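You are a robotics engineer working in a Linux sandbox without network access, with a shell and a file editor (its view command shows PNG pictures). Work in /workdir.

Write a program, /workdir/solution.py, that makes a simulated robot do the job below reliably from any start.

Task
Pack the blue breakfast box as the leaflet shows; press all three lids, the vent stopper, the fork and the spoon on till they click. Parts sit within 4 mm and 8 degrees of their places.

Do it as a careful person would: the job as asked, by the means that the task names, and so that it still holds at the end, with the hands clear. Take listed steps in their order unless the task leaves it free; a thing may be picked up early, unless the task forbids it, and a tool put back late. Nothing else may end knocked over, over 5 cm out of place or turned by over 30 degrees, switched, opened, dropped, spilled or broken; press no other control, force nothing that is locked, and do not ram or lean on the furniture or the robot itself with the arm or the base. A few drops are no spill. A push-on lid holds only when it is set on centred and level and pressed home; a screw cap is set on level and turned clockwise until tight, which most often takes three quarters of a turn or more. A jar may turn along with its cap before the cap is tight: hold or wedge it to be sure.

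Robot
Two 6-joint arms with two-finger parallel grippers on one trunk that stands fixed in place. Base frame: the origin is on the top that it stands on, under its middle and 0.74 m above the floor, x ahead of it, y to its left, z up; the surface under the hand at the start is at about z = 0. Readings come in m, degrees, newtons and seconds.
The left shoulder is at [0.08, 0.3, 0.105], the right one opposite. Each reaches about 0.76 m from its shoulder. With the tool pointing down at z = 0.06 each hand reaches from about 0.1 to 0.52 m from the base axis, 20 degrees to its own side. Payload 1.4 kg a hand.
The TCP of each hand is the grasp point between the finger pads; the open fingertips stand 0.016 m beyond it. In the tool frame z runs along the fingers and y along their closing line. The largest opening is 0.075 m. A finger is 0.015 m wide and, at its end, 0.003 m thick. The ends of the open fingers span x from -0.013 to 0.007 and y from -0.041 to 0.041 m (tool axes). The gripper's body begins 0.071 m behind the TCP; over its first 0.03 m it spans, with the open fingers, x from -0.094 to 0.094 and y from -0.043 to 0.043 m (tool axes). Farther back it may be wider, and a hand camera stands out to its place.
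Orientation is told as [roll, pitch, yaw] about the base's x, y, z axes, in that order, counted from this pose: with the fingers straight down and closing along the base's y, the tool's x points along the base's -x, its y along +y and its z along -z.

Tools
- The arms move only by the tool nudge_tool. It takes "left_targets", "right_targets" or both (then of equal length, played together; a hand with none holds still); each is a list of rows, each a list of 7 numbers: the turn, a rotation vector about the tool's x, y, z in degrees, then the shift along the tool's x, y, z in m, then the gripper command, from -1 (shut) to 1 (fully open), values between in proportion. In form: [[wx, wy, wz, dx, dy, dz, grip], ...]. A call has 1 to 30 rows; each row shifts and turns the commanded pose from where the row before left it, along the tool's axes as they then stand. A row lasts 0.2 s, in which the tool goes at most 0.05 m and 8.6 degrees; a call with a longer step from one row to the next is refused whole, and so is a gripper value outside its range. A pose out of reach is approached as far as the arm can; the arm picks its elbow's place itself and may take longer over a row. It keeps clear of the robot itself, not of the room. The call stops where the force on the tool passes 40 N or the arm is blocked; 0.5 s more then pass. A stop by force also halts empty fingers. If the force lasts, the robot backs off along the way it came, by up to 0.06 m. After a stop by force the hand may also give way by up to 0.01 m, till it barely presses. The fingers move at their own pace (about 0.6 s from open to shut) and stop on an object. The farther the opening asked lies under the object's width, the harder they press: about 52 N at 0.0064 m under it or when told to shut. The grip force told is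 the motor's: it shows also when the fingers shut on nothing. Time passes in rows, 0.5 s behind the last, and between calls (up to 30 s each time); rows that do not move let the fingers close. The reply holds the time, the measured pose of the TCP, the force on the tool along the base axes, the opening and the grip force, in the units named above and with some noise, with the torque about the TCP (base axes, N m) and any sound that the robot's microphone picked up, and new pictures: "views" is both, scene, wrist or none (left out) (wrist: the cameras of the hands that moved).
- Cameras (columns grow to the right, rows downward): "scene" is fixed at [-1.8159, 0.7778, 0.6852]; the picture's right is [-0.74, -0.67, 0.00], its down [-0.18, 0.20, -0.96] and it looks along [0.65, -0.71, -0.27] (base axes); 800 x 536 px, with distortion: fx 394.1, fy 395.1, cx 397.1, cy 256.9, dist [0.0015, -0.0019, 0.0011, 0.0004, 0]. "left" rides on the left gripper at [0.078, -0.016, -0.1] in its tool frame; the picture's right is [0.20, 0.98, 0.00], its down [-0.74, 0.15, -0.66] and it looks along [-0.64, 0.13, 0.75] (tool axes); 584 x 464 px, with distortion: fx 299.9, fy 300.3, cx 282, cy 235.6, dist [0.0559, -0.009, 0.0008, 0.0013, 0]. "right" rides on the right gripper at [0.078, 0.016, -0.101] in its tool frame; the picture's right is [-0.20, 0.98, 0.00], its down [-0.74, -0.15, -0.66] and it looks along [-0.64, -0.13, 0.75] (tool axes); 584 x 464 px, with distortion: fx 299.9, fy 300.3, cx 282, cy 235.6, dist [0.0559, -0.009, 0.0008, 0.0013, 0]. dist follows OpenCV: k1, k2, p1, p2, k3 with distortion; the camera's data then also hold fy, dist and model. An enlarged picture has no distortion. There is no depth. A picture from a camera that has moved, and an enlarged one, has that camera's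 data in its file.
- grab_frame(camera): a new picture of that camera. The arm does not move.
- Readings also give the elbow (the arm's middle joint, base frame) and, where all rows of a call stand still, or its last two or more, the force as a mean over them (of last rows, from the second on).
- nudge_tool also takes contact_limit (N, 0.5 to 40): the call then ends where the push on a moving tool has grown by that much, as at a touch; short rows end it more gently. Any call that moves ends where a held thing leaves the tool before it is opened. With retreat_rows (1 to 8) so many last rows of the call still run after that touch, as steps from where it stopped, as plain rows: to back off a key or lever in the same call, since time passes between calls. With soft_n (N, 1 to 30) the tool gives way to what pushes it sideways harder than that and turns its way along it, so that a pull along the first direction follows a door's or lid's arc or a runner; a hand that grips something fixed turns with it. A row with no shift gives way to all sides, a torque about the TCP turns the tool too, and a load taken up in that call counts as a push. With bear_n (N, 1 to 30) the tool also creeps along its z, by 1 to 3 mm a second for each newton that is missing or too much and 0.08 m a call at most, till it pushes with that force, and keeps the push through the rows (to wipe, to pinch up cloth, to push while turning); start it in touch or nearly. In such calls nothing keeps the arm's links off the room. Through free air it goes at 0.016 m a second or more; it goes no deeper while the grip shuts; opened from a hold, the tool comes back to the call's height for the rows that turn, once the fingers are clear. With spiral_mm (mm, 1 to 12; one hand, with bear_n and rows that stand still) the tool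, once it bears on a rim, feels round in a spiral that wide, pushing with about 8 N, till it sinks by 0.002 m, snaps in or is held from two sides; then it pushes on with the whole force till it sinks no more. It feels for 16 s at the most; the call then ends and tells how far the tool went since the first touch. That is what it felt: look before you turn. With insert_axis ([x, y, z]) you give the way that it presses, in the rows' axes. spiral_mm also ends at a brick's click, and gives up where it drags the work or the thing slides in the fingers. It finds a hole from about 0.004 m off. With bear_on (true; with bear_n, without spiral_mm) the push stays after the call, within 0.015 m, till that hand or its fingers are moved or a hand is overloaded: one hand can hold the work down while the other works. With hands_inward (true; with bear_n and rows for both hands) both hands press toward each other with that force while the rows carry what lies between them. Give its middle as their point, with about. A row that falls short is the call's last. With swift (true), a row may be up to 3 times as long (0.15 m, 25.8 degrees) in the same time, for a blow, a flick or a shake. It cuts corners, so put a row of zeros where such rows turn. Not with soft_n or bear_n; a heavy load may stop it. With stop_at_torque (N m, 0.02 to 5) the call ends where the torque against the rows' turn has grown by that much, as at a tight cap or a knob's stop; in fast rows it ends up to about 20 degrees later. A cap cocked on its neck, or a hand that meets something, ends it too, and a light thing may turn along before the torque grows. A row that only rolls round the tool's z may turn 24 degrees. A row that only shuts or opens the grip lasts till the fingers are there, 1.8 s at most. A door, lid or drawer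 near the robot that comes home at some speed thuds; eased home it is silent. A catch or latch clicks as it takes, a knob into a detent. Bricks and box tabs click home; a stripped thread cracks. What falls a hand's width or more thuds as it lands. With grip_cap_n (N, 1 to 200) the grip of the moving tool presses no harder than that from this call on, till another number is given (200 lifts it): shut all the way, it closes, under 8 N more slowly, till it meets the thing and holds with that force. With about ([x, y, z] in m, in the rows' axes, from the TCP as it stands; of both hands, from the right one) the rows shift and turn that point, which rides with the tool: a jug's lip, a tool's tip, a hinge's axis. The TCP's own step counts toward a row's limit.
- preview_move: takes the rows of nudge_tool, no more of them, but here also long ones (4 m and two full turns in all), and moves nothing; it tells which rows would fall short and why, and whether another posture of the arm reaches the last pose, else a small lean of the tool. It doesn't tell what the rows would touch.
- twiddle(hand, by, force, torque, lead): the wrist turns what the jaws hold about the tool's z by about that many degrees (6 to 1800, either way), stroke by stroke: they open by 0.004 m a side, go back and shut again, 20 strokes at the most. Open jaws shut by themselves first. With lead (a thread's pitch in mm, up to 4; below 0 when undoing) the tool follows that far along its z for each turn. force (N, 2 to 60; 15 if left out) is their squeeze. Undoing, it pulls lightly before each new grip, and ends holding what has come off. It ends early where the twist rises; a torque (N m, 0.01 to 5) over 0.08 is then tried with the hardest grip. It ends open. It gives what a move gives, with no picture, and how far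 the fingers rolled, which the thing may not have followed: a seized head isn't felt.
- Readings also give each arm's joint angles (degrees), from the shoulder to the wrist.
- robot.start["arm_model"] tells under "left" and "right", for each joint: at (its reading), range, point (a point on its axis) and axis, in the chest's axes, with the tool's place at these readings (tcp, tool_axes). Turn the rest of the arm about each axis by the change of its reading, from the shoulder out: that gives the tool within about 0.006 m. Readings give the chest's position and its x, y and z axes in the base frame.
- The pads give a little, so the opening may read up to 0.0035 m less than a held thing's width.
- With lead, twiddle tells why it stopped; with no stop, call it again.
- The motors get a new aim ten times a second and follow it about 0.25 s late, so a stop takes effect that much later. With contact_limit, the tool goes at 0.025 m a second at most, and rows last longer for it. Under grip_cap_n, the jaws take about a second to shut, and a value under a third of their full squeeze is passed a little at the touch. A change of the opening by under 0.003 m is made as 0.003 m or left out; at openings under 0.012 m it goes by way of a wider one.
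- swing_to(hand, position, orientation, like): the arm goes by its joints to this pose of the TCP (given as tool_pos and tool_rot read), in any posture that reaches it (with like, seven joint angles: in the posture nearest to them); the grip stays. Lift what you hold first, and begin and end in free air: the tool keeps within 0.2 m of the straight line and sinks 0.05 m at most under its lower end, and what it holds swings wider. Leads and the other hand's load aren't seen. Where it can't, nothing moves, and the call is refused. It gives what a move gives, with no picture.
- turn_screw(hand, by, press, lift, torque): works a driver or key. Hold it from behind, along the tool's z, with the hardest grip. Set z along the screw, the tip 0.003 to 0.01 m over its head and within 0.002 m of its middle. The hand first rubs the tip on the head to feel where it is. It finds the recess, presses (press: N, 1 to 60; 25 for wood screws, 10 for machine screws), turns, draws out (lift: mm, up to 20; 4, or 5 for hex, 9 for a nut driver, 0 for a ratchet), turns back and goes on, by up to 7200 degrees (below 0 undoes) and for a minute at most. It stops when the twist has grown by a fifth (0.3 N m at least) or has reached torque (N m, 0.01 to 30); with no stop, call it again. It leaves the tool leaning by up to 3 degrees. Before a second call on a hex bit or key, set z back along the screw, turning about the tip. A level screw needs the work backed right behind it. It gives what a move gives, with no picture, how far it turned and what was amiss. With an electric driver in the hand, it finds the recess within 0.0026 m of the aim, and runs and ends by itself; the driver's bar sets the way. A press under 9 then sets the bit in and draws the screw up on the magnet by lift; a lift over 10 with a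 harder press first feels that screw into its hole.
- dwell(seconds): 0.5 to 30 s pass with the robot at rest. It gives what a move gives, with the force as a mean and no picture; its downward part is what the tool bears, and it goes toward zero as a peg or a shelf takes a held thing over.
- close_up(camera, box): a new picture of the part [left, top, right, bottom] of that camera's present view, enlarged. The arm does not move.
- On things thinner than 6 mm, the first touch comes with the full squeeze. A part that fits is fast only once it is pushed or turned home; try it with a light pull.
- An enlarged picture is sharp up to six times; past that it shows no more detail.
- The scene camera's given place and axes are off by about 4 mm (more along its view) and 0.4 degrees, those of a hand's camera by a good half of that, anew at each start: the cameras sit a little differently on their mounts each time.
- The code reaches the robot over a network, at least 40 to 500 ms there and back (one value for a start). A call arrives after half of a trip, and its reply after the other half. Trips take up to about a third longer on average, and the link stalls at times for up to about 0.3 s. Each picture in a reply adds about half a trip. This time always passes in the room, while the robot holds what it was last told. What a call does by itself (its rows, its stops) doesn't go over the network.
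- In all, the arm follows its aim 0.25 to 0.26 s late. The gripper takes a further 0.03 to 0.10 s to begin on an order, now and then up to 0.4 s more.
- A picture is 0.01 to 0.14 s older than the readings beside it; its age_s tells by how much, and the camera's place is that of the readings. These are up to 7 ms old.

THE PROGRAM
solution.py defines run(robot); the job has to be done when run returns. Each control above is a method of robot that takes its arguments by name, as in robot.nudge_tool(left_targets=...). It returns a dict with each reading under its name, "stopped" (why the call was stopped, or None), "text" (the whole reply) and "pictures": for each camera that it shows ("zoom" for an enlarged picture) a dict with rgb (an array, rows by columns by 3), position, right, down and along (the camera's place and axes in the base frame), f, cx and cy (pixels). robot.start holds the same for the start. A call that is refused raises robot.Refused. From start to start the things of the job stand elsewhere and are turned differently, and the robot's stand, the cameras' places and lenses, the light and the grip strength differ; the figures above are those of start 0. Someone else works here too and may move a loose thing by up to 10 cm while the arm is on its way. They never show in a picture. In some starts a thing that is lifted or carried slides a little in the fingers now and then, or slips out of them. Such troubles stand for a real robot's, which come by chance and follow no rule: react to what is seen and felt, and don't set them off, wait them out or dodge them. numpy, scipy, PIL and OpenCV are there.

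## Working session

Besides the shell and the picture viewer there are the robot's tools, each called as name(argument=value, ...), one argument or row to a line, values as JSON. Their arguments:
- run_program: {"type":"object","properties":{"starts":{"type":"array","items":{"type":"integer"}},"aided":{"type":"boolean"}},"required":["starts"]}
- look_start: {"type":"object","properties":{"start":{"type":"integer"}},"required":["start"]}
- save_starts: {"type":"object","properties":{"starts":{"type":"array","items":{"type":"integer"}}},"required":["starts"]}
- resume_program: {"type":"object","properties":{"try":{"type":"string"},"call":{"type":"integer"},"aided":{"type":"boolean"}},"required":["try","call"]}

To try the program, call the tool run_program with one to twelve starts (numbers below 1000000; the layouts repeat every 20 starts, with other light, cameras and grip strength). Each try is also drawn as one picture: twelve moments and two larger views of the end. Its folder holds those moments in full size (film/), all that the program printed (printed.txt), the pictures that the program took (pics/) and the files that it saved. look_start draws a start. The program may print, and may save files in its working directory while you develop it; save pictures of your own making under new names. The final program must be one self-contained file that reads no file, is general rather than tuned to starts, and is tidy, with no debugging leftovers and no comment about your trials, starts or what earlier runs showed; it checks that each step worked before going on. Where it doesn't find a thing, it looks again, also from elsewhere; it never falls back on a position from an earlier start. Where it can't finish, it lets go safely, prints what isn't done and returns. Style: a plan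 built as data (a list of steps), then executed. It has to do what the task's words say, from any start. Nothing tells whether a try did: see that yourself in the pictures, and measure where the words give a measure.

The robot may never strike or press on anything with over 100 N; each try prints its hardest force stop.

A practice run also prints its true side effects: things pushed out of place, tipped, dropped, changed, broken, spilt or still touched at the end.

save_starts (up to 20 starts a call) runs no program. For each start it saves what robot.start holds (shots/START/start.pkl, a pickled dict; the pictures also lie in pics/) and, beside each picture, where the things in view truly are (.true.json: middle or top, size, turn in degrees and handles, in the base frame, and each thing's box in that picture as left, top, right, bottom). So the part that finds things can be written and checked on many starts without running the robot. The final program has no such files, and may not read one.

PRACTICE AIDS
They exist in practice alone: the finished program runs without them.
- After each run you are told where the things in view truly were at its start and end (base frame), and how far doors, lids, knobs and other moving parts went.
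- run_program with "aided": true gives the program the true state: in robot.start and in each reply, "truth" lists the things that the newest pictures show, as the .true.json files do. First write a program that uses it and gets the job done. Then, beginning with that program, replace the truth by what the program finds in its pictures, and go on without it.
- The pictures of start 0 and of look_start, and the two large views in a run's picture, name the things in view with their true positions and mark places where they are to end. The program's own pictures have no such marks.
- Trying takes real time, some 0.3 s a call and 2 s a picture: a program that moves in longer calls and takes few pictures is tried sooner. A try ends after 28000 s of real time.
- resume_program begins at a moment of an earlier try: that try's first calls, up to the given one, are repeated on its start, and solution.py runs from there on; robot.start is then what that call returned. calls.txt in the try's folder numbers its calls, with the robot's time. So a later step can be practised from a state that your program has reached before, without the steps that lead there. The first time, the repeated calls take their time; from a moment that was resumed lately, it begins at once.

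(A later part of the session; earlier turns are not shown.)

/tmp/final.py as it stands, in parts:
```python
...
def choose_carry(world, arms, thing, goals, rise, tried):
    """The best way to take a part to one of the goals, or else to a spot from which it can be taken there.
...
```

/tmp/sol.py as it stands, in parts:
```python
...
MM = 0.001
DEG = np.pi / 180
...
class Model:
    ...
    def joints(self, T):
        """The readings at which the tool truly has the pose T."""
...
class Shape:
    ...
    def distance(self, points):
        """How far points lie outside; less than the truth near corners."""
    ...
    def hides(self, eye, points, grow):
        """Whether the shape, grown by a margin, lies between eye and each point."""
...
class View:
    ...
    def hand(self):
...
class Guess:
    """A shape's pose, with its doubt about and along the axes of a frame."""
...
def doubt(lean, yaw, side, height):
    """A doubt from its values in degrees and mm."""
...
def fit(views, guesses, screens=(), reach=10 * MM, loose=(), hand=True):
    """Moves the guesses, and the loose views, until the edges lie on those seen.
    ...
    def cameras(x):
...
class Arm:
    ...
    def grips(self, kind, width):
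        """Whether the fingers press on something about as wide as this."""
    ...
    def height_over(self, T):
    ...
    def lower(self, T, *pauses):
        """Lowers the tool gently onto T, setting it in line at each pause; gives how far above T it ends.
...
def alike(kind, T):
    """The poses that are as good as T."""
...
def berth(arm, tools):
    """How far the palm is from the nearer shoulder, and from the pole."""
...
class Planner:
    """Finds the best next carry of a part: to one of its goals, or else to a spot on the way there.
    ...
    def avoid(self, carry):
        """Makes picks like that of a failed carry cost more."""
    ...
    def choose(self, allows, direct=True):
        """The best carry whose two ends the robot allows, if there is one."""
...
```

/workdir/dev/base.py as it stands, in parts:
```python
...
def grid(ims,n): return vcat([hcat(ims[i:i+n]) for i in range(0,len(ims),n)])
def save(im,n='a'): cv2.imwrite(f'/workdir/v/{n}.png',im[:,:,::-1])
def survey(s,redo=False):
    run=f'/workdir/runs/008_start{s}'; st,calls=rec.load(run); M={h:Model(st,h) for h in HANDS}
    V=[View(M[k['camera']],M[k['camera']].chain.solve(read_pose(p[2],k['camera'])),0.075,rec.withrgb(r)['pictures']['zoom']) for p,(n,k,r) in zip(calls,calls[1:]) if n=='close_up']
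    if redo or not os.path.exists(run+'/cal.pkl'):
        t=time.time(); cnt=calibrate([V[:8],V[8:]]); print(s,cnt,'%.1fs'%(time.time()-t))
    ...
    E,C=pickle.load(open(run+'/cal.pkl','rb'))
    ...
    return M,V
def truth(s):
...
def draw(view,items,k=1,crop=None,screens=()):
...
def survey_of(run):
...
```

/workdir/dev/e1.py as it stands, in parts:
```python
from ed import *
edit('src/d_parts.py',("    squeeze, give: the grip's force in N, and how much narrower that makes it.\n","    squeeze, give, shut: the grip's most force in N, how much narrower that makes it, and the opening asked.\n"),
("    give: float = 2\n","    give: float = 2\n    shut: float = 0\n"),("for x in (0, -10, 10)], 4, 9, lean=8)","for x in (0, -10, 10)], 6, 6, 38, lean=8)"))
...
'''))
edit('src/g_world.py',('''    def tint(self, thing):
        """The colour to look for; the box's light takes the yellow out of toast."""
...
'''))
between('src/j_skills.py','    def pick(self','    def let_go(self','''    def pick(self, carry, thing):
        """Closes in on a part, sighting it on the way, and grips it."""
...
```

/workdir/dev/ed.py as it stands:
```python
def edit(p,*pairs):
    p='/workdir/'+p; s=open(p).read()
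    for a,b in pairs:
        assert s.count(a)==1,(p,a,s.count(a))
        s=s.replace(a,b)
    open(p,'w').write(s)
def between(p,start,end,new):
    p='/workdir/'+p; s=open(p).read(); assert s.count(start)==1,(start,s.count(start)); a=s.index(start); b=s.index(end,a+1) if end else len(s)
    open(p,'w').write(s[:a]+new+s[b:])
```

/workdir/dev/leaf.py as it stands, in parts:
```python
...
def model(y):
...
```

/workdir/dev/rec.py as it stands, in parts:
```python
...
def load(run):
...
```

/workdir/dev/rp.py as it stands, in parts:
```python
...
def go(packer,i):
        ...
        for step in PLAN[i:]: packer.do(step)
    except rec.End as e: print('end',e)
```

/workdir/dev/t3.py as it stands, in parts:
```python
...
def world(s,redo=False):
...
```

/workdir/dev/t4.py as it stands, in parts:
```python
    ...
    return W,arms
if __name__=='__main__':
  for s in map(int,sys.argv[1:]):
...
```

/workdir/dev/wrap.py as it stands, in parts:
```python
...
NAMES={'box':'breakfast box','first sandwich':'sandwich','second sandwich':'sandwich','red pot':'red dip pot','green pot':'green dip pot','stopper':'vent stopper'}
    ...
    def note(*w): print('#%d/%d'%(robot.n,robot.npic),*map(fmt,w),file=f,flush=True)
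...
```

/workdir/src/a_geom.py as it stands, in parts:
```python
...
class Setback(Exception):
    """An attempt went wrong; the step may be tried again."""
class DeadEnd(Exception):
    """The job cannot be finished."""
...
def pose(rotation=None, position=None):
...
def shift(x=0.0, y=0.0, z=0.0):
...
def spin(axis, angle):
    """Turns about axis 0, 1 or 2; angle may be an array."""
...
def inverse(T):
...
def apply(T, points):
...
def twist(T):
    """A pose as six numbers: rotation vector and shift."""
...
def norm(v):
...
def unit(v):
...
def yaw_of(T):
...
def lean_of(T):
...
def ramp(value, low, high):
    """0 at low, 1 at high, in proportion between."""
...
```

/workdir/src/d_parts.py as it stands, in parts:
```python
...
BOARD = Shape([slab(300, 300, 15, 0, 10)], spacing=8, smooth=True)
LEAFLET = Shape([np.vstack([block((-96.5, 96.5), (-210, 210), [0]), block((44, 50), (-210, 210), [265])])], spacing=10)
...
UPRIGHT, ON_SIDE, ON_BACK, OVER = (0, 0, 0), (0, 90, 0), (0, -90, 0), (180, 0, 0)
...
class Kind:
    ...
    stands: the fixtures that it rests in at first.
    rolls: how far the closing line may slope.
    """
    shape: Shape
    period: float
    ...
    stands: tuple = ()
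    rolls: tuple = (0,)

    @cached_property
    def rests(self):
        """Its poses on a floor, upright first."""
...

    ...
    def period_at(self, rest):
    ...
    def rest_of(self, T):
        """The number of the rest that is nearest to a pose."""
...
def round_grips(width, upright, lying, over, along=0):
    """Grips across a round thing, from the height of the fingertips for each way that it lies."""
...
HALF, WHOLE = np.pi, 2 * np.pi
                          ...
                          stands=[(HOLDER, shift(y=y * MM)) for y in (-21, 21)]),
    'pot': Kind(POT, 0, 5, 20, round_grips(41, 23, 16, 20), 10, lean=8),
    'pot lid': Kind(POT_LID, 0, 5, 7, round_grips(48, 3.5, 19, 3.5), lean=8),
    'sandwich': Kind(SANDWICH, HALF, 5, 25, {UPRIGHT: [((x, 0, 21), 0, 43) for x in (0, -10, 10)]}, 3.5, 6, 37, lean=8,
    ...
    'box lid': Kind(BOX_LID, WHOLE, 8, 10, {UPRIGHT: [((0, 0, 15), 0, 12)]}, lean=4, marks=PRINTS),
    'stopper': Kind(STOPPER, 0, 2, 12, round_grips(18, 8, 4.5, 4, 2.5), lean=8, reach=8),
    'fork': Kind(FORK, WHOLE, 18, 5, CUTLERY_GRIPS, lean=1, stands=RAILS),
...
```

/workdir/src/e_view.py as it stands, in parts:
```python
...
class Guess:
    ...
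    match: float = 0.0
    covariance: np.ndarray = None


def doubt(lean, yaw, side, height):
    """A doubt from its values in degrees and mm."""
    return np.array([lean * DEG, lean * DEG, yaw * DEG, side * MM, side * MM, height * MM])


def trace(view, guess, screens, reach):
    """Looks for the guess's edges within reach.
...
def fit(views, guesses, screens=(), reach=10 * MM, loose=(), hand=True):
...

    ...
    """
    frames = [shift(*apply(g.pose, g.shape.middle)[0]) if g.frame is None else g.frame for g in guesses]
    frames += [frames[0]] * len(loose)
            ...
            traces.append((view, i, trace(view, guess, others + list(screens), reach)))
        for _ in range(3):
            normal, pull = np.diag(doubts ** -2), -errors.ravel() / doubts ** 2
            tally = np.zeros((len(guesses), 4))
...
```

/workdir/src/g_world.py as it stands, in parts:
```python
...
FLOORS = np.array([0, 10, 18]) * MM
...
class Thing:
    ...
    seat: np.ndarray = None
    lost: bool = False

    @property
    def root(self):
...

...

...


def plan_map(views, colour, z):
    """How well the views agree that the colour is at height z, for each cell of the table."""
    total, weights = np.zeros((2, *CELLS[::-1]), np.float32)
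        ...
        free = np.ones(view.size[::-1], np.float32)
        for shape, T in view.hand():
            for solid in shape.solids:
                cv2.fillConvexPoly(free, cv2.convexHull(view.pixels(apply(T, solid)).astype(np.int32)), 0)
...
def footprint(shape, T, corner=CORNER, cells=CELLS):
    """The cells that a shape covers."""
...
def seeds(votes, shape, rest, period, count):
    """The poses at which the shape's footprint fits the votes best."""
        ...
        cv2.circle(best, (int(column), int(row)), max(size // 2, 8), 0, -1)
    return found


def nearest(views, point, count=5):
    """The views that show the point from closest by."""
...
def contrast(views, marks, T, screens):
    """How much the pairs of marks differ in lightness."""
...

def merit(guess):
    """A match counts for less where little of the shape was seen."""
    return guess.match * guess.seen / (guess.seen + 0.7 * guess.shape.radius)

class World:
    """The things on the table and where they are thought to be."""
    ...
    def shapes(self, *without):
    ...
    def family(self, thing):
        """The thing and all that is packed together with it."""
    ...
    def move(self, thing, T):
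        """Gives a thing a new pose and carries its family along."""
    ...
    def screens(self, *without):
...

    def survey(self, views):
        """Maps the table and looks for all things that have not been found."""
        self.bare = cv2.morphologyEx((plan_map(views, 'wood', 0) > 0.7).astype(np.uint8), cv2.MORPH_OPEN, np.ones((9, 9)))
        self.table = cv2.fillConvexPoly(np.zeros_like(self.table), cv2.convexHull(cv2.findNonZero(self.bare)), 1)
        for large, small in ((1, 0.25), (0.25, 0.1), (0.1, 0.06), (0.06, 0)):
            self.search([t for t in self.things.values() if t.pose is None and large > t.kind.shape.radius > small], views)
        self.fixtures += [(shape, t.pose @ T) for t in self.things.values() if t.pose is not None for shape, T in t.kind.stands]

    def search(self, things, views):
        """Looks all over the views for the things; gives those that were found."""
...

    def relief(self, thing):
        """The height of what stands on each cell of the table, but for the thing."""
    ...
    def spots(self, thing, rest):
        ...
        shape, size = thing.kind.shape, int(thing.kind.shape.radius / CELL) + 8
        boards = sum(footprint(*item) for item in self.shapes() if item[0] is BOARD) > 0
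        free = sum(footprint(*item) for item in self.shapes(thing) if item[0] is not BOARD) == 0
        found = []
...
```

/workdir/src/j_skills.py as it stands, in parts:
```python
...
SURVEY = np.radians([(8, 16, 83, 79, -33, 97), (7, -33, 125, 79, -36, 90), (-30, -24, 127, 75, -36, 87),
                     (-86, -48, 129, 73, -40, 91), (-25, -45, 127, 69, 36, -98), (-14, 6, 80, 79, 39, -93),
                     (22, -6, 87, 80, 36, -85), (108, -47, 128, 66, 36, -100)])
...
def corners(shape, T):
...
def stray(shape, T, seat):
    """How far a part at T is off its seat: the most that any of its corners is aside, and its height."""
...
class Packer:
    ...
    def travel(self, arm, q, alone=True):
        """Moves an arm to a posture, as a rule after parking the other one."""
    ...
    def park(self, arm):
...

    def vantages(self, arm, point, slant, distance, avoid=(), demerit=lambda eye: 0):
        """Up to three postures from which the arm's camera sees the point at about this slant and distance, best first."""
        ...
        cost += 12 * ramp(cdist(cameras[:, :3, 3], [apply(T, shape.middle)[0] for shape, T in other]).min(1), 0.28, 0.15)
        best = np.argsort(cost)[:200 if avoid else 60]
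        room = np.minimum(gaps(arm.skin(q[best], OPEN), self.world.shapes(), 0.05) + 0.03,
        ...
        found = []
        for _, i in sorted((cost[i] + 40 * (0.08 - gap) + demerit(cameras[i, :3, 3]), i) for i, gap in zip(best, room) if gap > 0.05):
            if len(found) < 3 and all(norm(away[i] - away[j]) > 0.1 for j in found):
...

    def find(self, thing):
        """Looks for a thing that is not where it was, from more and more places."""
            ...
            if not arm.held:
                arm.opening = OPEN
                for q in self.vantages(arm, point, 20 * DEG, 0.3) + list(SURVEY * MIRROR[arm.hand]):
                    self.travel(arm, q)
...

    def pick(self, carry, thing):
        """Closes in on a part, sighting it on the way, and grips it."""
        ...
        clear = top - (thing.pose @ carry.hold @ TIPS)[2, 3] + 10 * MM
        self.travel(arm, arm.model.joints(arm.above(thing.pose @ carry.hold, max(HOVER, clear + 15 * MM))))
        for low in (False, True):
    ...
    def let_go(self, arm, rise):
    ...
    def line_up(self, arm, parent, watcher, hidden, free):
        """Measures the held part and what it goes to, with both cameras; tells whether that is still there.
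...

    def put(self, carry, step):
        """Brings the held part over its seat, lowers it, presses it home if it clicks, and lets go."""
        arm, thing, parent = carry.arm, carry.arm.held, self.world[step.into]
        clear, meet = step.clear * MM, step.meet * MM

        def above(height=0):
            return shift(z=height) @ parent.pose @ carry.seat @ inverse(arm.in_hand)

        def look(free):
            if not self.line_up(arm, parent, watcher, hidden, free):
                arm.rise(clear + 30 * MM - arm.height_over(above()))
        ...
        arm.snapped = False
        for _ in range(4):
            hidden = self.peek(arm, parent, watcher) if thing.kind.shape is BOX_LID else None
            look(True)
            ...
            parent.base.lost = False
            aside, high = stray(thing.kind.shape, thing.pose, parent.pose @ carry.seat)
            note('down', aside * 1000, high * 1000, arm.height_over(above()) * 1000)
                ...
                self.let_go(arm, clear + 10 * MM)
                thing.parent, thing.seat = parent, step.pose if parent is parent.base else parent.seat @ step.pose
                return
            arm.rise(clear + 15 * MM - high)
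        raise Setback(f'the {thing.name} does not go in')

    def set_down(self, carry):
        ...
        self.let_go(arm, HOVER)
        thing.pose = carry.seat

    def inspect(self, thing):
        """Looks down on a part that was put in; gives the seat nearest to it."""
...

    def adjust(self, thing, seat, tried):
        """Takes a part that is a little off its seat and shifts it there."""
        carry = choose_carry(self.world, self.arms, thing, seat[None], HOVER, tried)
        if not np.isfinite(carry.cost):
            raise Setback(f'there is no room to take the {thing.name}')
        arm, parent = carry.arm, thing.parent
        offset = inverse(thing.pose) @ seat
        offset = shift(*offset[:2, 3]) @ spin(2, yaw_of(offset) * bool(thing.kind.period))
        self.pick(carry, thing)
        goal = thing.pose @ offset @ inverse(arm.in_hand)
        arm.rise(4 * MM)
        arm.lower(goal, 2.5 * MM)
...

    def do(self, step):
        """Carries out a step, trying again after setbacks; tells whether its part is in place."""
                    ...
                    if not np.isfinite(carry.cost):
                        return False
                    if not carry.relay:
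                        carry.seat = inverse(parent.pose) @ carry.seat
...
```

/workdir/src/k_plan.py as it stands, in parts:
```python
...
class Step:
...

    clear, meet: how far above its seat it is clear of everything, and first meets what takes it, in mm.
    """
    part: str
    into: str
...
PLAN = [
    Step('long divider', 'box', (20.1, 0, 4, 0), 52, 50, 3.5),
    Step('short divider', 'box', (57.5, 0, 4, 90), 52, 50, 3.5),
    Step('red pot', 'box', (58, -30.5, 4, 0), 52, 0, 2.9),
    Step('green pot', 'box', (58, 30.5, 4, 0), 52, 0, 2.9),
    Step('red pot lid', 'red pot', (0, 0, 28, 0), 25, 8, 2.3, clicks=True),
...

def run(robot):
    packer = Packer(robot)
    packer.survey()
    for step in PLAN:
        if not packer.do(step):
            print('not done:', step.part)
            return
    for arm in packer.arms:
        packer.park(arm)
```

```bash
cd /workdir; ./py - <<'EOF'
from ed import *
edit('src/g_world.py',
("    lost: bool = False\n","    lost: bool = False\n    doubtful: bool = True\n"),
('''def plan_map(views, colour, z):
    """How well the views agree that the colour is at height z, for each cell of the table."""''','''def plan_map(views, colour, z, screens=()):
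    """How well the views agree that the colour is at height z, for each cell of the table."""'''),
("        for shape, T in view.hand():\n            for solid in shape.solids:","        for shape, T in view.hand() + list(screens):\n            for solid in shape.solids:"),
)
between('src/g_world.py','    def search(self','    def relief','''    def search(self, things, views, refuted=()):
        """Looks all over the views, except at the refuted points, for the things; gives those that were found."""
        tried = {(t.kind, t.colour): t for t in things}
        lost = [other for thing in things for other in self.family(thing)]
        tried = {key: self.candidates(thing, views, lost) for key, thing in tried.items()}
        found = {}
        for guess, thing in sorted(((g, t) for t in things for g in tried[t.kind, t.colour]), key=lambda c: -merit(c[0])):
            middle = apply(guess.pose, guess.shape.middle)
            taken = any(t.colour == thing.colour and g.shape.distance(apply(inverse(g.pose), middle))[0] < 10 * MM
                        for t, g in found.items())
            if thing not in found and not taken and merit(guess) > 0.25 and all(norm(middle - p) > 15 * MM for p in refuted):
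                found[thing] = guess
                self.move(thing, self.way_round(thing, guess.pose, views))
        for thing in found:
            guess = self.measure(thing, views, thing.pose, 3 * MM, self.family(thing))
            guess = guess if thing.parent else self.settle(thing, views, guess)
            self.move(thing, guess.pose)
            thing.doubtful = bool(thing.kind.grips[UPRIGHT]) and (guess.match < thing.kind.sure or lean_of(thing.pose) > 30 * DEG)
            note('search', thing.name, thing.pose[:3, 3] * 1000, lean_of(thing.pose) / DEG, guess)
        return list(found)

    def way_round(self, thing, T, views):
        """T or T half a turn round, whichever the thing's marks speak for."""
        ways = [T, T @ spin(2, HALF)] if thing.kind.marks else [T]
        if len(self.family(thing)) > 1:
            return max(ways, key=lambda T: T[:3, 0] @ thing.pose[:3, 0])
        near = nearest(views, apply(T, thing.kind.shape.middle)[0], 8)
        return max(ways, key=lambda T: contrast(near, thing.kind.marks, T, []))

    def candidates(self, thing, views, lost):
        kind = thing.kind
        floor = thing.pose[2, 3] if thing.parent else kind.floor * MM
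        prints = [(shape, T) for shape, T in self.shapes(*lost) if shape is LEAFLET]
        votes = plan_map(views, 'ridge' if kind.reach < 5 else thing.colour, floor + kind.level * MM, prints) * self.table
        for other in self.things.values():
            if other not in lost and other.pose is not None and other.kind.shape is not BOARD:
                if other.colour == thing.colour or other.kind.shape is LEAFLET:
                    votes *= 1 - cv2.dilate(footprint(other.kind.shape, other.pose), np.ones((5, 5)))
        return [self.measure(thing, views, shift(z=floor) @ T, kind.reach * MM, lost)
                for T in seeds(votes, kind.shape, np.eye(4), HALF if kind.marks else kind.period, 5)]

    def measure(self, thing, views, T, reach, without):
        """Fits a thing to the views, beginning at the pose T."""
        kind = thing.kind
        guess = Guess(kind.shape, thing.colour, T, doubt(kind.lean, 10, 20, 1 + min(kind.lean * 2, 5)))
        near = views if kind.shape.radius > 0.2 else nearest(views, apply(T, kind.shape.middle)[0])
        fit(near, [guess], self.screens(*without), reach)
        return guess

    def orient(self, thing, views):
        """Fits a thing to close views in each way that it may lie; gives the best fit."""
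        kind = thing.kind
        starts = [thing.pose] + [shift(*thing.middle) @ spin(2, yaw) @ pose(rest[:3, :3]) @ shift(*-kind.shape.middle)
                                 for rest in kind.rests for yaw in np.arange(0, kind.period_at(rest) or 0.1, 45 * DEG)]
        guesses = [self.measure(thing, views, T, kind.reach * MM, [thing]) for T in starts[:1 if kind.period else None]]
        guesses = [max(same, key=merit) for rest in range(len(kind.rests))
                   if (same := [g for g in guesses if kind.rest_of(g.pose) == rest])]
        guesses = [self.settle(thing, views, self.measure(thing, views, g.pose, 3 * MM, [thing])) for g in guesses]
        note('orient', thing.name, *[w for g in guesses for w in (lean_of(g.pose) / DEG, g)])
        return max(guesses, key=merit)

    def settle(self, thing, views, guess):
        """The guess laid flat on the nearest floor, if that fits the views about as well."""
        kind, shape = thing.kind, thing.kind.shape
        rest = kind.rests[kind.rest_of(guess.pose)]
        T = max(spin(2, np.arange(360) * DEG) @ rest, key=lambda T: (T * guess.pose)[:3, :3 if kind.period else None][:, 0 if kind.period else 2:3].sum())
        offset = apply(guess.pose, shape.middle)[0] - apply(T, shape.middle)[0]
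        offset[2] = FLOORS[np.abs(FLOORS - offset[2]).argmin()]
        flat = Guess(shape, thing.colour, shift(*offset) @ T, doubt(0.05, 5, 5, 0.3))
        fit(nearest(views, thing.middle), [flat], self.screens(thing), 3 * MM)
        return flat if flat.match > guess.match - 0.04 and shape.radius < 0.2 else guess

''')
edit('src/g_world.py',("        T = max(spin(2, np.arange(360) * DEG) @ rest, key=lambda T: (T * guess.pose)[:3, :3 if kind.period else None][:, 0 if kind.period else 2:3].sum())\n",
"        axis = 0 if abs(rest[2, 2]) > 0.5 else 2\n        T = spin(2, yaw_of(guess.pose[:, axis:]) - yaw_of(rest[:, axis:])) @ rest\n"))
edit('src/d_parts.py',("    rolls: tuple = (0,)\n","    rolls: tuple = (0,)\n    sure: float = 0.7\n"),
("    rolls: how far the closing line may slope.\n","    rolls: how far the closing line may slope.\n    sure: the match below which it is looked at more closely.\n"))
EOF
cat > dev/t6.py <<'EOF'
"""Surveys of recorded runs against the truth."""
from base import *
from wrap import NAMES
def truths(run):
    st,calls=rec.load('/workdir/runs/'+run); T=[]
    for n,k,x in calls[:34]:
        if isinstance(x,dict):
            for t in x.get('truth') or []:
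                if all(t['name']!=u['name'] or norm(np.subtract(t['centre'],u['centre']))>0.01 for u in T): T.append(t)
    return T
if __name__=='__main__':
  for run in sys.argv[1:]:
    W,V=survey_of(run); TT=truths(run); M={}; J={}; t0=time.time()
    S.note=lambda w,n,p,l,g: M.__setitem__(n,g)
    c0=S.World.candidates
    def cand(s,t,views,lost):
        g=c0(s,t,views,lost); J[t.name]=g; return g
    S.World.candidates=cand; W.survey(V); S.World.candidates=c0; out=[]
    for t in list(W.things.values())[3:]:
        nm=''.join(w[0] for w in t.name.split())+t.name[-1]
        if t.pose is None: out.append(nm+':NONE'); continue
        c=[u for u in TT if u['name'].endswith(NAMES.get(t.name,t.name))]; u=min(c,key=lambda u:norm(u['centre']-t.middle)) if c else None
        junk=max([merit(g) for g in J.get(t.name,[]) if all(norm(x['centre']-apply(g.pose,g.shape.middle)[0])>0.04 for x in c)]+[0])
        bad='' if u and norm(u['centre']-t.middle)<0.025 and abs(u.get('tilt',0)-lean_of(t.pose)/DEG)<8 else '!!t%s/%d'%(u and u.get('tilt'),lean_of(t.pose)/DEG)
        out.append('%s:%d%s%s'%(nm,M[t.name].match*100,'j%d'%(junk*100) if junk>0.25 else '',bad))
    print(run[4:],*out,'%ds'%(time.time()-t0),flush=True)
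EOF
(./py t6.py 016_start{1,2,3,4,5,6} 018_start{7,8,9} > /tmp/a.txt 2>&1 &) ; ./py t6.py 018_start{10,11,12,13} 020_start{14,16,17,18,19} > /tmp/b.txt 2>&1; sleep 15; cat /tmp/a.txt /tmp/b.txt
```

```text
start1 bx:99j36 bld:94j29 ldr:82j45 sdr:77j66 fsh:90 ssh:63 rpt:98j77 rpld:98j34 gpt:44j73!!t90/12 gpld:97j32 sr:86 fk:98j75 sn:93j78 9s
start2 bx:99j36 bld:86j28 ldr:61j57 sdr:74j63!!t0/0 fsh:75 ssh:65 rpt:97j55 rpld:94j45 gpt:93j59 gpld:95j49 sr:67 fk:54j75 sn:96j50 9s
start3 bx:99j34 bld:93 ldr:83j48 sdr:69j34 fsh:66 ssh:58 rpt:93j68 rpld:95j48 gpt:51j68!!t90/8 gpld:98j37 sr:96 fk:82j67 sn:96j61 9s
start4 bx:99j36 bld:98j27 ldr:84j50 sdr:92j48 fsh:73 ssh:75 rpt:97j84 rpld:96j43 gpt:96j84 gpld:98j50 sr:90 fk:99j70 sn:98j72 9s
start5 bx:99j38 bld:84j29 ldr:63j43 sdr:66 fsh:77 ssh:75 rpt:94j57 rpld:94j45 gpt:99j47 gpld:91j45 sr:97 fk:99j75 sn:95j70 9s
start6 bx:99j42 bld:87j27 ldr:76j45 sdr:82j45 fsh:77 ssh:67 rpt:99j50 rpld:94j45 gpt:87j54 gpld:87j52 sr:90 fk:90j71 sn:98j71 10s
start7 bx:99j31 bld:94j25 ldr:68j56 sdr:85j40 fsh:68 ssh:57 rpt:92j73 rpld:91j44 gpt:99j84 gpld:99j40 sr:89 fk:95j68 sn:96j68 9s
start8 bx:99j37 bld:84j31 ldr:65j37 sdr:59j31 fsh:61 ssh:58 rpt:96j42 rpld:91j35 gpt:99j53 gpld:89j44 sr:95 fk:89j75 sn:96j77 9s
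start9 bx:99j39 bld:96j32 ldr:72j68 sdr:62j35 fsh:87 ssh:72 rpt:96j55 rpld:98j31 gpt:96j46 gpld:92j47 sr:96 fk:96j72 sn:96j77 9s
start10 bx:99j30 bld:76j27 ldr:72j39 sdr:65 fsh:87 ssh:65 rpt:99j50 rpld:89j57 gpt:95j65 gpld:94j37 sr:96 fk:98j67 sn:96j76 9s
start11 bx:99j37 bld:90j26 ldr:82j42 sdr:66j44 fsh:59 ssh:53 rpt:92j32 rpld:85j38 gpt:92j51 gpld:95j40 sr:80 fk:91j74 sn:95j77 9s
start12 bx:99j38 bld:91j30 ldr:88j56 sdr:88j71 fsh:65 ssh:66 rpt:93j84 rpld:96j47 gpt:93j65 gpld:99j44 sr:97 fk:91j66 sn:97j76 9s
start13 bx:99j42 bld:86j30 ldr:98j58 sdr:98 fsh:62 ssh:56 rpt:98j45 rpld:89j52 gpt:99j50 gpld:86j53 sr:90 fk:98j72 sn:98j85 10s
start14 bx:99j29 bld:94j32 ldr:90j52 sdr:85j45 fsh:90 ssh:77j26 rpt:93j77 rpld:94j44 gpt:99j67 gpld:96j35 sr:96 fk:86j45 sn:74j59 9s
start16 bx:99j41 bld:75 ldr:81j46 sdr:73j35 fsh:61 ssh:60 rpt:93j60 rpld:93j55 gpt:96j51 gpld:92j45 sr:96 fk:98j68 sn:95j79 9s
start17 bx:99j41 bld:99j25 ldr:81j45 sdr:76j33 fsh:74 ssh:72 rpt:96j64 rpld:97j56 gpt:97j63 gpld:95j41 sr:93 fk:86j68 sn:91j72 9s
start18 bx:99j37 bld:82j30 ldr:85j74!!t0/0 sdr:64j61!!t0/0 fsh:70 ssh:56 rpt:93j73 rpld:96j39 gpt:92j56 gpld:92j42 sr:82!!t92/18 fk:96j73 sn:92j82 9s
start19 bx:99j34 bld:89j27 ldr:66j39 sdr:63j51 fsh:63 ssh:52 rpt:94j37 rpld:95j38 gpt:93j45 gpld:92j45 sr:90 fk:85j68 sn:93j70 9s
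```

```bash
cd /workdir; ./py - <<'EOF'
from t6 import *
for run in ('016_start2','020_start18'):
    W,V=survey_of(run); TT=truths(run)
    c0=S.World.candidates
    def cand(s,t,views,lost):
        g=c0(s,t,views,lost)
        if 'divider' in t.name or t.name in('fork','spoon'): print(t.name,[(*(x.pose[:3,3]*1000).round().astype(int).tolist(),round(yaw_of(x.pose)/DEG),int(x.match*100)) for x in g])
        return g
    S.World.candidates=cand; W.survey(V); S.World.candidates=c0
    for n in ('box','long divider','short divider','fork','spoon'): print(n,(W[n].middle*1000).round(),[u['centre'] for u in TT if u['name'].endswith(NAMES.get(n,n))])
EOF
```

```text
long divider [(405, 129, 10, -90, 60), (357, 129, 10, -90, 34), (441, 128, 10, -90, 43), (135, 625, 12, -90, 67)]
fork [(271, -289, 19, -95, 81), (211, -285, 20, -94, 55), (274, -250, 19, -94, 20), (266, -319, 19, 77, 9)]
spoon [(271, -290, 19, -94, 96), (211, -285, 20, -95, 55), (275, -242, 19, -94, 15), (263, -377, 18, 83, 8)]
short divider [(260, 129, 10, -90, 57), (285, -653, 10, 70, 21), (148, 625, 11, -91, 73), (111, 626, 11, -90, 50), (312, -663, 10, -92, 29)]
box [327. -45.  27.] [[0.327, -0.044, 0.028]]
long divider [405. 127.  33.] [[0.404, 0.128, 0.033]]
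short divider [148. 625.  35.] [[0.259, 0.13, 0.033]]
fork [ 211. -285.   25.] [[0.212, -0.285, 0.023]]
spoon [ 271. -289.   23.] [[0.272, -0.289, 0.023]]
long divider [(406, 128, 10, -90, 60), (447, 128, 10, -90, 38), (358, 129, 11, -90, 43), (170, 624, 10, -90, 86)]
fork [(294, -308, 19, -90, 80), (234, -307, 19, -90, 98), (234, -271, 19, -90, 24), (294, -269, 19, -90, 16), (230, -347, 18, 80, 12)]
spoon [(294, -308, 19, -90, 94), (234, -308, 19, -90, 90)]
short divider [(420, 128, 10, -90, 50), (383, 129, 11, -90, 63), (261, 130, 10, -90, 58), (296, -653, 10, 68, 25), (354, 129, 11, -90, 38)]
box [338. -66.  27.] [[0.337, -0.066, 0.028]]
long divider [170. 626.  33.] [[0.404, 0.128, 0.033]]
short divider [383. 129.  33.] [[0.259, 0.13, 0.033]]
fork [ 234. -307.   23.] [[0.234, -0.309, 0.023]]
spoon [ 294. -307.   23.] [[0.294, -0.308, 0.023]]
```

```bash
cd /workdir; ./py - <<'EOF'
from ed import *
between('src/g_world.py','        tried = {(t.kind, t.colour): t for t in things}','        for thing in found:','''        lost = [other for thing in things for other in self.family(thing)]
        tried = {key: [g for g in self.candidates(thing, views, lost)
                       if merit(g, 4) > 0.2 and all(norm(g.middle - point) > 15 * MM for point in refuted)]
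                 for key, thing in {(t.kind, t.colour): t for t in things}.items()}
        found = []
        for colour in sorted({t.colour for t in things}):
            rivals = [t for t in things if t.colour == colour]
            choices = [{t: g for t, g in zip(rivals, guesses) if g} for guesses in product(*(tried[t.kind, colour] + [None] for t in rivals))]
            choices = [c for c in choices if not any(a.covers(b.middle) or b.covers(a.middle) for a, b in combinations(c.values(), 2))]
            for thing, guess in max(choices, key=lambda c: sum(merit(g, 4) for g in c.values())).items():
                self.move(thing, self.way_round(thing, guess.pose, views))
                found.append(thing)
''')
edit('src/g_world.py',("        return list(found)\n","        return found\n"),
('''def merit(guess):
    """A match counts for less where little of the shape was seen."""
    return guess.match * guess.seen / (guess.seen + 0.7 * guess.shape.radius)''','''def merit(guess, demand=0.7):
    """A match counts for less where little of the shape was seen."""
    return guess.match * guess.seen / (guess.seen + demand * guess.shape.radius)'''),
("cv2.convexHull(cv2.findNonZero(self.bare)), 1)\n","cv2.convexHull(cv2.findNonZero(self.bare)), 1)\n        self.table = cv2.erode(self.table, np.ones((11, 11)))\n"))
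edit('src/e_view.py',("    covariance: np.ndarray = None\n",'''    covariance: np.ndarray = None

    @property
    def middle(self):
        return apply(self.pose, self.shape.middle)[0]

    def covers(self, point):
        return self.shape.distance(apply(inverse(self.pose), point))[0] < 10 * MM
'''),("frames = [shift(*apply(g.pose, g.shape.middle)[0]) if","frames = [shift(*g.middle) if"))
edit('src/g_world.py',("        offset = apply(guess.pose, shape.middle)[0] - apply(T, shape.middle)[0]","        offset = guess.middle - apply(T, shape.middle)[0]"))
edit('src/d_parts.py',("round_grips(41, 23, 16, 20), 10, lean=8)","round_grips(41, 23, 16, 20), 10, lean=8, sure=0.85)"),("round_grips(48, 3.5, 19, 3.5), lean=8)","round_grips(48, 3.5, 19, 3.5), lean=8, sure=0.8)"),
("lean=8, reach=8)","lean=8, reach=8, sure=1)"),("sure: float = 0.7","sure: float = 0.5"))
edit('dev/t6.py',("junk=max([merit(g) for g in J.get(t.name,[]) if all(norm(x['centre']-apply(g.pose,g.shape.middle)[0])>0.04 for x in c)]+[0])","junk=max([merit(g,4) for g in J.get(t.name,[]) if all(norm(x['centre']-g.middle)>0.04 for x in TT if 'napkin' not in x['name'])]+[0])"),
("M[t.name].match*100","merit(M[t.name],4)*100"),("junk>0.25","junk>0.2"))
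EOF
(./py t6.py 016_start{1,2,3,4,5,6} 018_start{7,8,9} > /tmp/a.txt 2>&1 &) ; ./py t6.py 018_start{10,11,12,13} 020_start{14,16,17,18,19} > /tmp/b.txt 2>&1; sleep 8; cat /tmp/a.txt /tmp/b.txt
```

```text
start1 bx:79j29 bld:77j27 ldr:59j36 sdr:59j52 fsh:61 ssh:48 rpt:76 rpld:76 gpt:34!!t90/12 gpld:81 sr:76 fk:70 sn:75 9s
start2 bx:79j30 bld:73j23 ldr:49j28 sdr:47 fsh:52 ssh:56 rpt:65 rpld:82 gpt:68 gpld:81 sr:50 fk:36 sn:67 8s
start3 bx:79j28 bld:77 ldr:64j38 sdr:53j27 fsh:53 ssh:37 rpt:56 rpld:69 gpt:39!!t90/8 gpld:85 sr:85 fk:47 sn:68 9s
start4 bx:79j29 bld:81j22 ldr:50j38 sdr:69j38 fsh:54 ssh:59 rpt:74 rpld:65 gpt:77 gpld:67 sr:78 fk:75 sn:77 9s
start5 bx:79j31 bld:69j26 ldr:46j35 sdr:54 fsh:59 ssh:57 rpt:63 rpld:70 gpt:64 gpld:81 sr:82 fk:49 sn:63 9s
start6 bx:69j28 bld:78j24 ldr:55j35 sdr:62j36 fsh:55 ssh:51 rpt:73 rpld:80 gpt:57 gpld:78 sr:80 fk:75j21 sn:82 9s
start7 bx:80j25 bld:72j21 ldr:45j44 sdr:64j33 fsh:54 ssh:39 rpt:68 rpld:76 gpt:76 gpld:67 sr:75 fk:72 sn:75 9s
start8 bx:77j29 bld:67j26 ldr:52j31 sdr:48j22 fsh:46 ssh:43 rpt:72 rpld:82 gpt:81 gpld:78 sr:84 fk:55 sn:64 8s
start9 bx:78j32 bld:77j22 ldr:57 sdr:50 fsh:56 ssh:56 rpt:69 rpld:75 gpt:79 gpld:82 sr:84 fk:68 sn:66 9s
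start10 bx:79j25 bld:63j24 ldr:53j31 sdr:52 fsh:67 ssh:50 rpt:65 rpld:77 gpt:67 gpld:77 sr:73 fk:67 sn:70 9s
start11 bx:78j29 bld:77j24 ldr:64j34 sdr:53j38 fsh:38 ssh:41 rpt:56 rpld:76 gpt:75 gpld:83 sr:70 fk:58 sn:63 9s
start12 bx:79j31 bld:80j27 ldr:53j31 sdr:65j56 fsh:52 ssh:47 rpt:72 rpld:65 gpt:59 gpld:77 sr:83 fk:69 sn:76 8s
start13 bx:74j32 bld:73j26 ldr:65j41 sdr:47 fsh:45 ssh:40 rpt:79 rpld:74 gpt:76 gpld:76 sr:80 fk:78 sn:81 10s
start14 bx:79j24 bld:79j27 ldr:69j40 sdr:65j37 fsh:65 ssh:60j20 rpt:55 rpld:54 gpt:70 gpld:82 sr:59 fk:51 sn:53 8s
start16 bx:77j32 bld:65j20 ldr:65j39 sdr:59j27 fsh:42 ssh:44 rpt:62 rpld:80 gpt:81 gpld:82 sr:73 fk:69 sn:69 8s
start17 bx:79j33 bld:82j22 ldr:66j38 sdr:62j25 fsh:60 ssh:55 rpt:70 rpld:81 gpt:57 gpld:82 sr:75 fk:53 sn:64j23 9s
start18 bx:78j29 bld:65j27 ldr:44j35 sdr:46 fsh:54 ssh:37 rpt:62 rpld:80 gpt:68 gpld:79 sr:69!!t92/18 fk:62 sn:61 8s
start19 bx:76j27 bld:71j22 ldr:53j33 sdr:51j21 fsh:48 ssh:42 rpt:62 rpld:71 gpt:55 gpld:83 sr:80 fk:56 sn:64 8s
```

```bash
cd /workdir; ./py - <<'EOF'
from t6 import *
ims=[]
for run in ('016_start1','018_start7','018_start12'):
    W,V=survey_of(run); TT=truths(run)
    c0=S.World.candidates
    def cand(s,t,views,lost):
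        g=c0(s,t,views,lost)
        if 'divider' in t.name:
            print(t.name,[(*(x.pose[:3,3]*1000).round().astype(int).tolist(),round(yaw_of(x.pose)/DEG),int(x.match*100),int(x.seen*1000)) for x in g])
            j=[x for x in g if all(norm(u['centre']-x.middle)>0.04 for u in TT)]
            if j and merit(x:=max(j,key=lambda x:merit(x,4)),4)>0.4:
                for v in nearest(views,x.middle)[:3]: ims.append(draw(v,[(x.shape,x.pose)],330,apply(x.pose,x.shape.corners*1.8)))
        return g
    S.World.candidates=cand; W.survey(V); S.World.candidates=c0
    ys=np.flatnonzero(W.table.any(1)); print(CORNER[1]+ys[[0,-1]]*CELL)
save(grid(ims,3))
EOF
```

```text
long divider [(395, 231, 10, -90, 82, 647), (352, 231, 10, -90, 48, 755), (428, 231, 10, -90, 49, 525), (273, 231, 9, -90, 47, 896), (226, 231, 11, -90, 46, 594)]
short divider [(250, 231, 9, -90, 78, 557), (289, -499, 11, 83, 70, 501), (254, -495, 11, -95, 53, 593), (221, 231, 11, -90, 44, 406), (283, 231, 9, -91, 37, 647)]
[-0.6  0.7]
long divider [(422, 232, 11, -90, 67, 492), (371, 232, 11, -90, 37, 788), (459, 232, 11, -90, 34, 562), (300, 233, 11, -90, 59, 746), (253, 233, 11, -90, 50, 710)]
short divider [(277, 233, 11, -90, 84, 500), (343, -266, 10, 17, 7, 187), (309, 233, 11, -90, 43, 576), (243, 233, 11, -90, 45, 458)]
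[-0.6  0.7]
long divider [(404, 231, 10, -90, 88, 385), (355, 231, 11, -90, 41, 786), (282, 231, 10, -90, 57, 709), (236, 231, 10, -90, 60, 652), (444, 231, 10, -90, 39, 452)]
short divider [(259, 231, 10, -90, 89, 470), (286, -500, 10, 84, 75, 502), (225, 231, 10, -89, 49, 414), (285, 231, 10, -90, 52, 471)]
[-0.6  0.7]
```

View /workdir/v/a.png

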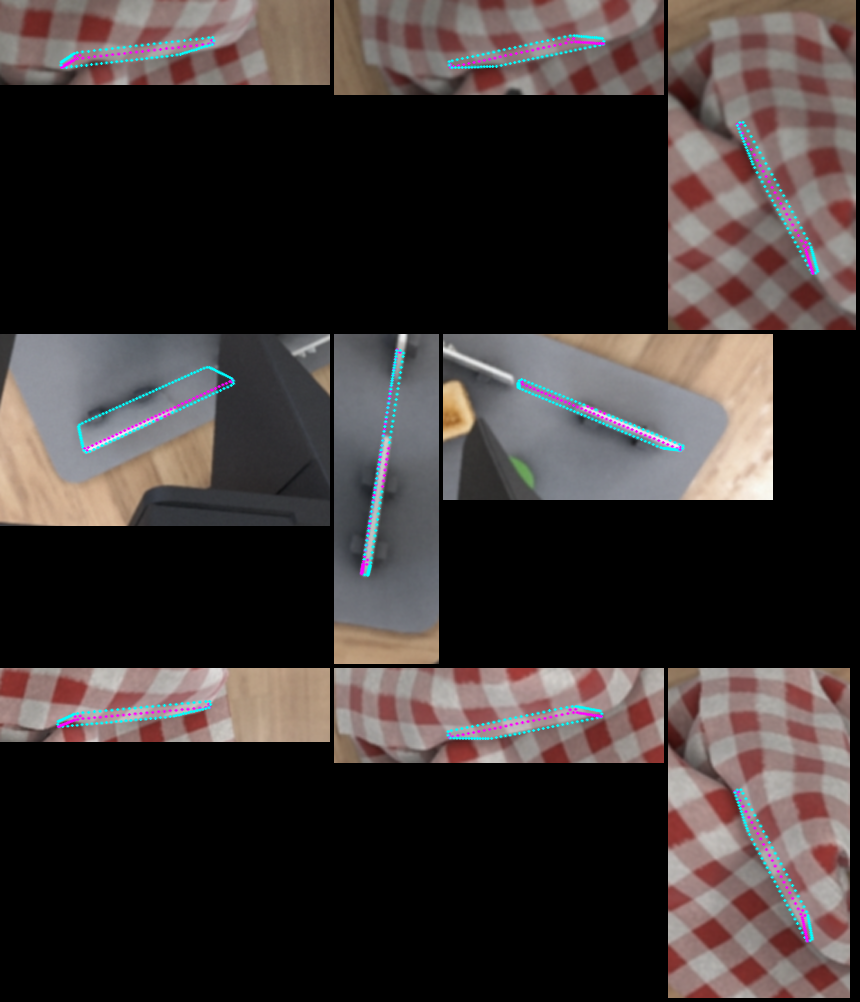

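```bash
cd /workdir; ./py - <<'EOF'
from ed import *
edit('src/g_world.py',("((1, 0.25), (0.25, 0.1), (0.1, 0.06), (0.06, 0))","((1, 0.25), (0.25, 0.1), (0.1, 0.04), (0.04, 0))"),
("        for other in self.things.values():\n            if other not in lost and","        if kind.stands and not thing.lost:\n            votes *= self.boards()\n        for other in self.things.values():\n            if other not in lost and"),
("kind.period, 5)]","kind.period, 6)]"),
("        boards = sum(footprint(*item) for item in self.shapes() if item[0] is BOARD) > 0\n","        boards = self.boards()\n"),
("    def survey(self, views):",'''    def boards(self):
        return sum((footprint(*item) for item in self.shapes() if item[0] is BOARD), np.zeros_like(self.table)) > 0

    def survey(self, views):'''),
('''        self.fixtures += [(shape, t.pose @ T) for t in self.things.values() if t.pose is not None for shape, T in t.kind.stands]
''','''        for thing in self.things.values():
            thing.lost = thing.pose is None and thing.kind.shape not in (BOARD, LEAFLET)
            self.fixtures += [(shape, thing.pose @ T) for shape, T in thing.kind.stands if not thing.lost]
'''))
between('src/j_skills.py','    def find(self','    def pick(','''    def examine(self, thing):
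        """Looks at a part closely from several sides, to tell how it lies; tells whether it is there."""
        arm = min((arm for arm in self.arms if not arm.held), key=lambda arm: norm(arm.model.chain.base - thing.middle))
        arm.opening, views, screens = OPEN, [], self.world.screens(thing)

        def demerit(eye):
            hidden = any(shape.hides(apply(inverse(T), eye)[0], apply(inverse(T), thing.middle), 5 * MM)[0] for shape, T in screens)
            return 10 * hidden + sum(8 * (unit(eye - thing.middle) @ unit(v.eye - thing.middle)) ** 6 for v in views)

        for _ in range(3):
            for q in self.vantages(arm, thing.middle, 45 * DEG, 0.22, demerit=demerit)[:1]:
                self.travel(arm, q)
                views.append(arm.look(corners(thing.kind.shape, thing.pose)))
        guess = self.world.orient(thing, views)
        if merit(guess) > 0.35:
            thing.pose, thing.doubtful = guess.pose, False
        return not thing.doubtful

    def find(self, thing):
        """Looks for a thing that is not where it was, from more and more places."""
        note('find', thing.name)
        views, refuted = [], []
        last = np.r_[(0.3, 0) if thing.pose is None else thing.middle[:2], 0.02]
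        arms = sorted((arm for arm in self.arms if not arm.held), key=lambda arm: norm(arm.model.chain.base - last))
        rounds = [(arms[0], last)] + [(arm, None) for arm in arms] + [
            (arm, np.array([x, y * MIRROR[arm.hand][0], 0.02])) for arm in arms for x, y in product((0.15, 0.4), (0.05, 0.45))]
        for arm, point in rounds:
            arm.opening = OPEN
            for q in SURVEY * MIRROR[arm.hand] if point is None else self.vantages(arm, point, 20 * DEG, 0.3):
                self.travel(arm, q)
                views.append(arm.look())
                before = [(t, t.pose) for t in self.world.family(thing)]
                while len(views) > 1 and self.world.search([thing], views, refuted):
                    note('found', thing.pose[:3, 3] * 1000, lean_of(thing.pose) / DEG)
                    thing.doubtful = len(before) == 1 and bool(thing.kind.grips[UPRIGHT])
                    if not thing.doubtful or self.examine(thing):
                        thing.lost = False
                        return
                    refuted.append(thing.middle)
                    thing.pose = before[0][1]
        raise DeadEnd(f'the {thing.name} is not to be seen')

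    def allows(self, arm, T):
        """Asks the robot about a tool pose that is close to its own body."""
        if min(berth(arm, T)) > 0.2:
            return True
        self.park(self.other(arm))
        return arm.allows(T)

    def plan(self, thing, goals, rise, failed, direct=True):
        planner = Planner(self.world, self.arms, thing, goals, rise)
        for carry in failed:
            planner.avoid(carry)
        carry = planner.choose(self.allows, direct)
        note('carry', thing.name, carry and (carry.arm.hand, round(carry.cost, 1), 'relay' * carry.relay, *(int(np.arccos(-(T @ carry.hold)[2, 2]) / DEG + 0.5) for T in (carry.start, carry.seat))))
        return carry

''')
edit('src/j_skills.py',
("        best = np.argsort(cost)[:200 if avoid else 60]","        best = np.argsort(cost)[:200 if demerit else 60]"),
("demerit=lambda eye: 0):","demerit=None):"),
("+ demerit(cameras[i, :3, 3]), i) for i, gap in zip(best, room) if gap > 0.05):","+ (demerit(cameras[i, :3, 3]) if demerit else 0), i)\n                           for i, gap in zip(best, room) if gap > 0.05):"),
("        arm.opening = OPEN\n        top = max(","        arm.opening, thing.pose = OPEN, carry.start\n        top = max("),
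("        self.travel(arm, arm.model.joints(arm.above(thing.pose @ carry.hold, max(HOVER, clear + 15 * MM))))",
 "        hover = max(HOVER * ramp((thing.pose @ carry.hold)[2, 0], -0.8, -0.4), clear + 15 * MM)\n        self.travel(arm, arm.model.joints(arm.above(thing.pose @ carry.hold, hover)))"),
("        thing.pose = carry.seat\n\n","        thing.pose, thing.doubtful = carry.seat, lean_of(carry.start) > 30 * DEG\n\n"),
('''        carry = choose_carry(self.world, self.arms, thing, seat[None], HOVER, tried)
        if not np.isfinite(carry.cost):
            raise Setback(f'there is no room to take the {thing.name}')
        arm, parent = carry.arm, thing.parent
        offset = inverse(thing.pose) @ seat
        offset = shift(*offset[:2, 3]) @ spin(2, yaw_of(offset) * bool(thing.kind.period))
        self.pick(carry, thing)
        goal = thing.pose @ offset @ inverse(arm.in_hand)
''','''        carry = self.plan(thing, alike(thing.kind, seat), HOVER, failed)
        if not carry:
            raise DeadEnd(f'there is no room to take the {thing.name}')
        arm, parent = carry.arm, thing.parent
        offset = inverse(thing.pose) @ seat
        offset = shift(*offset[:2, 3]) @ spin(2, yaw_of(offset) * bool(thing.kind.period))
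        offset = inverse(carry.start) @ thing.pose @ offset @ inverse(thing.pose) @ carry.start
        self.pick(carry, thing)
        goal = thing.pose @ offset @ inverse(arm.in_hand)
'''),("def adjust(self, thing, seat, tried)","def adjust(self, thing, seat, failed)"),
("            if not self.line_up(arm, parent, watcher, hidden, free):","            if not self.line_up(arm, parent, watcher, hidden, free):"),
("        clear, meet = step.clear * MM, step.meet * MM\n","        clear, meet, seat = step.clear * MM, step.meet * MM, inverse(parent.pose) @ carry.seat\n"),
("parent.pose @ carry.seat @ inverse(arm.in_hand)\n\n        def look","parent.pose @ seat @ inverse(arm.in_hand)\n\n        def look"),
("stray(thing.kind.shape, thing.pose, parent.pose @ carry.seat)","stray(thing.kind.shape, thing.pose, parent.pose @ seat)"),
("        for _ in range(4):\n            hidden","        for _ in range(3):\n            hidden"),
("parent.seat @ step.pose\n                return\n","parent.seat @ step.pose\n                return True\n"),
("        raise Setback(f'the {thing.name} does not go in')\n","        return False\n"),
('lowers it, presses it home if it clicks, and lets go."""','lowers it, presses it home if it clicks, and lets go; tells whether it went in."""'),
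("    def put(self, carry, step):","    def put(self, carry, step):"),
)
between('src/j_skills.py','    def do(self',None,'''    def in_place(self, step, failed):
        """Whether a part that was put in is where it belongs; if not, it is shifted there."""
        thing = self.world[step.part]
        seat = self.inspect(thing)
        off = twist(inverse(seat) @ thing.pose)
        good = norm(off[3:5]) < step.play * MM and abs(off[2]) * bool(thing.kind.period) < 4 * DEG
        if not good and step.play < 3:
            self.adjust(thing, seat, failed)
        elif not good:
            thing.parent = None
        return good

    def do(self, step):
        """Carries out a step, trying again after setbacks."""
        thing, parent = self.world[step.part], self.world[step.into]
        failed, refused = [], False
        for _ in range(16):
            carry = None
            try:
                for other in self.world.things.values():
                    if other.lost:
                        self.find(other)
                if thing.parent:
                    if self.in_place(step, failed):
                        return
                    continue
                held = any(arm.held for arm in self.arms)
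                if thing.doubtful and not held and not self.examine(thing):
                    thing.lost = True
                    continue
                goals, rise = alike(thing.kind, parent.pose @ step.pose), (step.clear + 15) * MM
                carry = refused and held and self.plan(thing, goals, rise, failed, False) or self.plan(thing, goals, rise, failed)
                if not carry:
                    raise DeadEnd(f'no hand can take the {thing.name} to its place')
                if not held:
                    self.pick(carry, thing)
                    carry.arm.rise(HOVER)
                if carry.relay:
                    self.set_down(carry)
                    thing.doubtful |= refused
                refused = not carry.relay and not self.put(carry, step)
            except Setback as setback:
                note('setback', setback)
                if carry and not thing.lost and not carry.arm.held:
                    failed.append(carry)
        raise DeadEnd(f'the {thing.name} does not go into its place')

    def finish(self):
        """Lays down what a hand still holds, and takes the hands away."""
        for arm in sorted(self.arms, key=lambda arm: not arm.held):
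            try:
                if arm.held:
                    carry = self.plan(arm.held, arm.held.pose[None], HOVER, [], False)
                    if carry:
                        self.set_down(carry)
                    else:
                        arm.lower(shift(z=-arm.height_over(np.eye(4))) @ arm.tool)
                        self.let_go(arm, HOVER)
                self.park(arm)
            except Setback as setback:
                print(f'The {arm.hand} arm could not be put away: {setback}.')
''')
between('src/k_plan.py','def run(robot)',None,'''def run(robot):
    packer, left = Packer(robot), list(PLAN)
    try:
        packer.survey()
        while left:
            packer.do(left[0])
            left.pop(0)
    except DeadEnd as reason:
        print(f'Stopped, as {reason}. Not done:', ', '.join(step.part for step in left))
    packer.finish()
''')
edit('src/k_plan.py',("and first meets what takes it, in mm.\n","and first meets what takes it, in mm.\n    play: how far aside it may be seen afterwards, in mm.\n"))
edit('dev/rp.py',("    except rec.End","    except (rec.End,DeadEnd)"))
EOF
echo /workdir/runs/016_start1/state_121.pkl > dev/resume.txt; echo 1 > dev/nstep.txt
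(./py t6.py 016_start{1,2} 018_start7 > /tmp/a.txt 2>&1 &) ; ./py t6.py 018_start12 020_start{16,18} > /tmp/b.txt 2>&1; sleep 3; cat /tmp/a.txt /tmp/b.txt
```

```text
start1 bx:79j29 bld:77j27 ldr:59j36 sdr:59j40 fsh:61 ssh:48 rpt:76 rpld:76 gpt:34!!t90/12 gpld:81 sr:76 fk:70 sn:75 9s
start2 bx:79j30 bld:73j23 ldr:49j28 sdr:47j32 fsh:52 ssh:56 rpt:65 rpld:82 gpt:68 gpld:81 sr:50 fk:36 sn:67 9s
start7 bx:80j25 bld:72j21 ldr:45j44 sdr:64j39 fsh:54 ssh:39 rpt:68 rpld:76 gpt:76 gpld:67 sr:75 fk:72 sn:75 9s
start12 bx:79j31 bld:80j27 ldr:53j31 sdr:65j42 fsh:52 ssh:47 rpt:72 rpld:65 gpt:59 gpld:77 sr:83 fk:69 sn:76 9s
start16 bx:77j32 bld:65j20 ldr:65j39 sdr:59j35 fsh:42 ssh:44 rpt:62 rpld:80 gpt:81 gpld:82 sr:73 fk:69 sn:69 9s
start18 bx:78j29 bld:65j27 ldr:44j35 sdr:46j31 fsh:54 ssh:37 rpt:62 rpld:80 gpt:68 gpld:79 sr:69!!t92/18 fk:62 sn:61 9s
```

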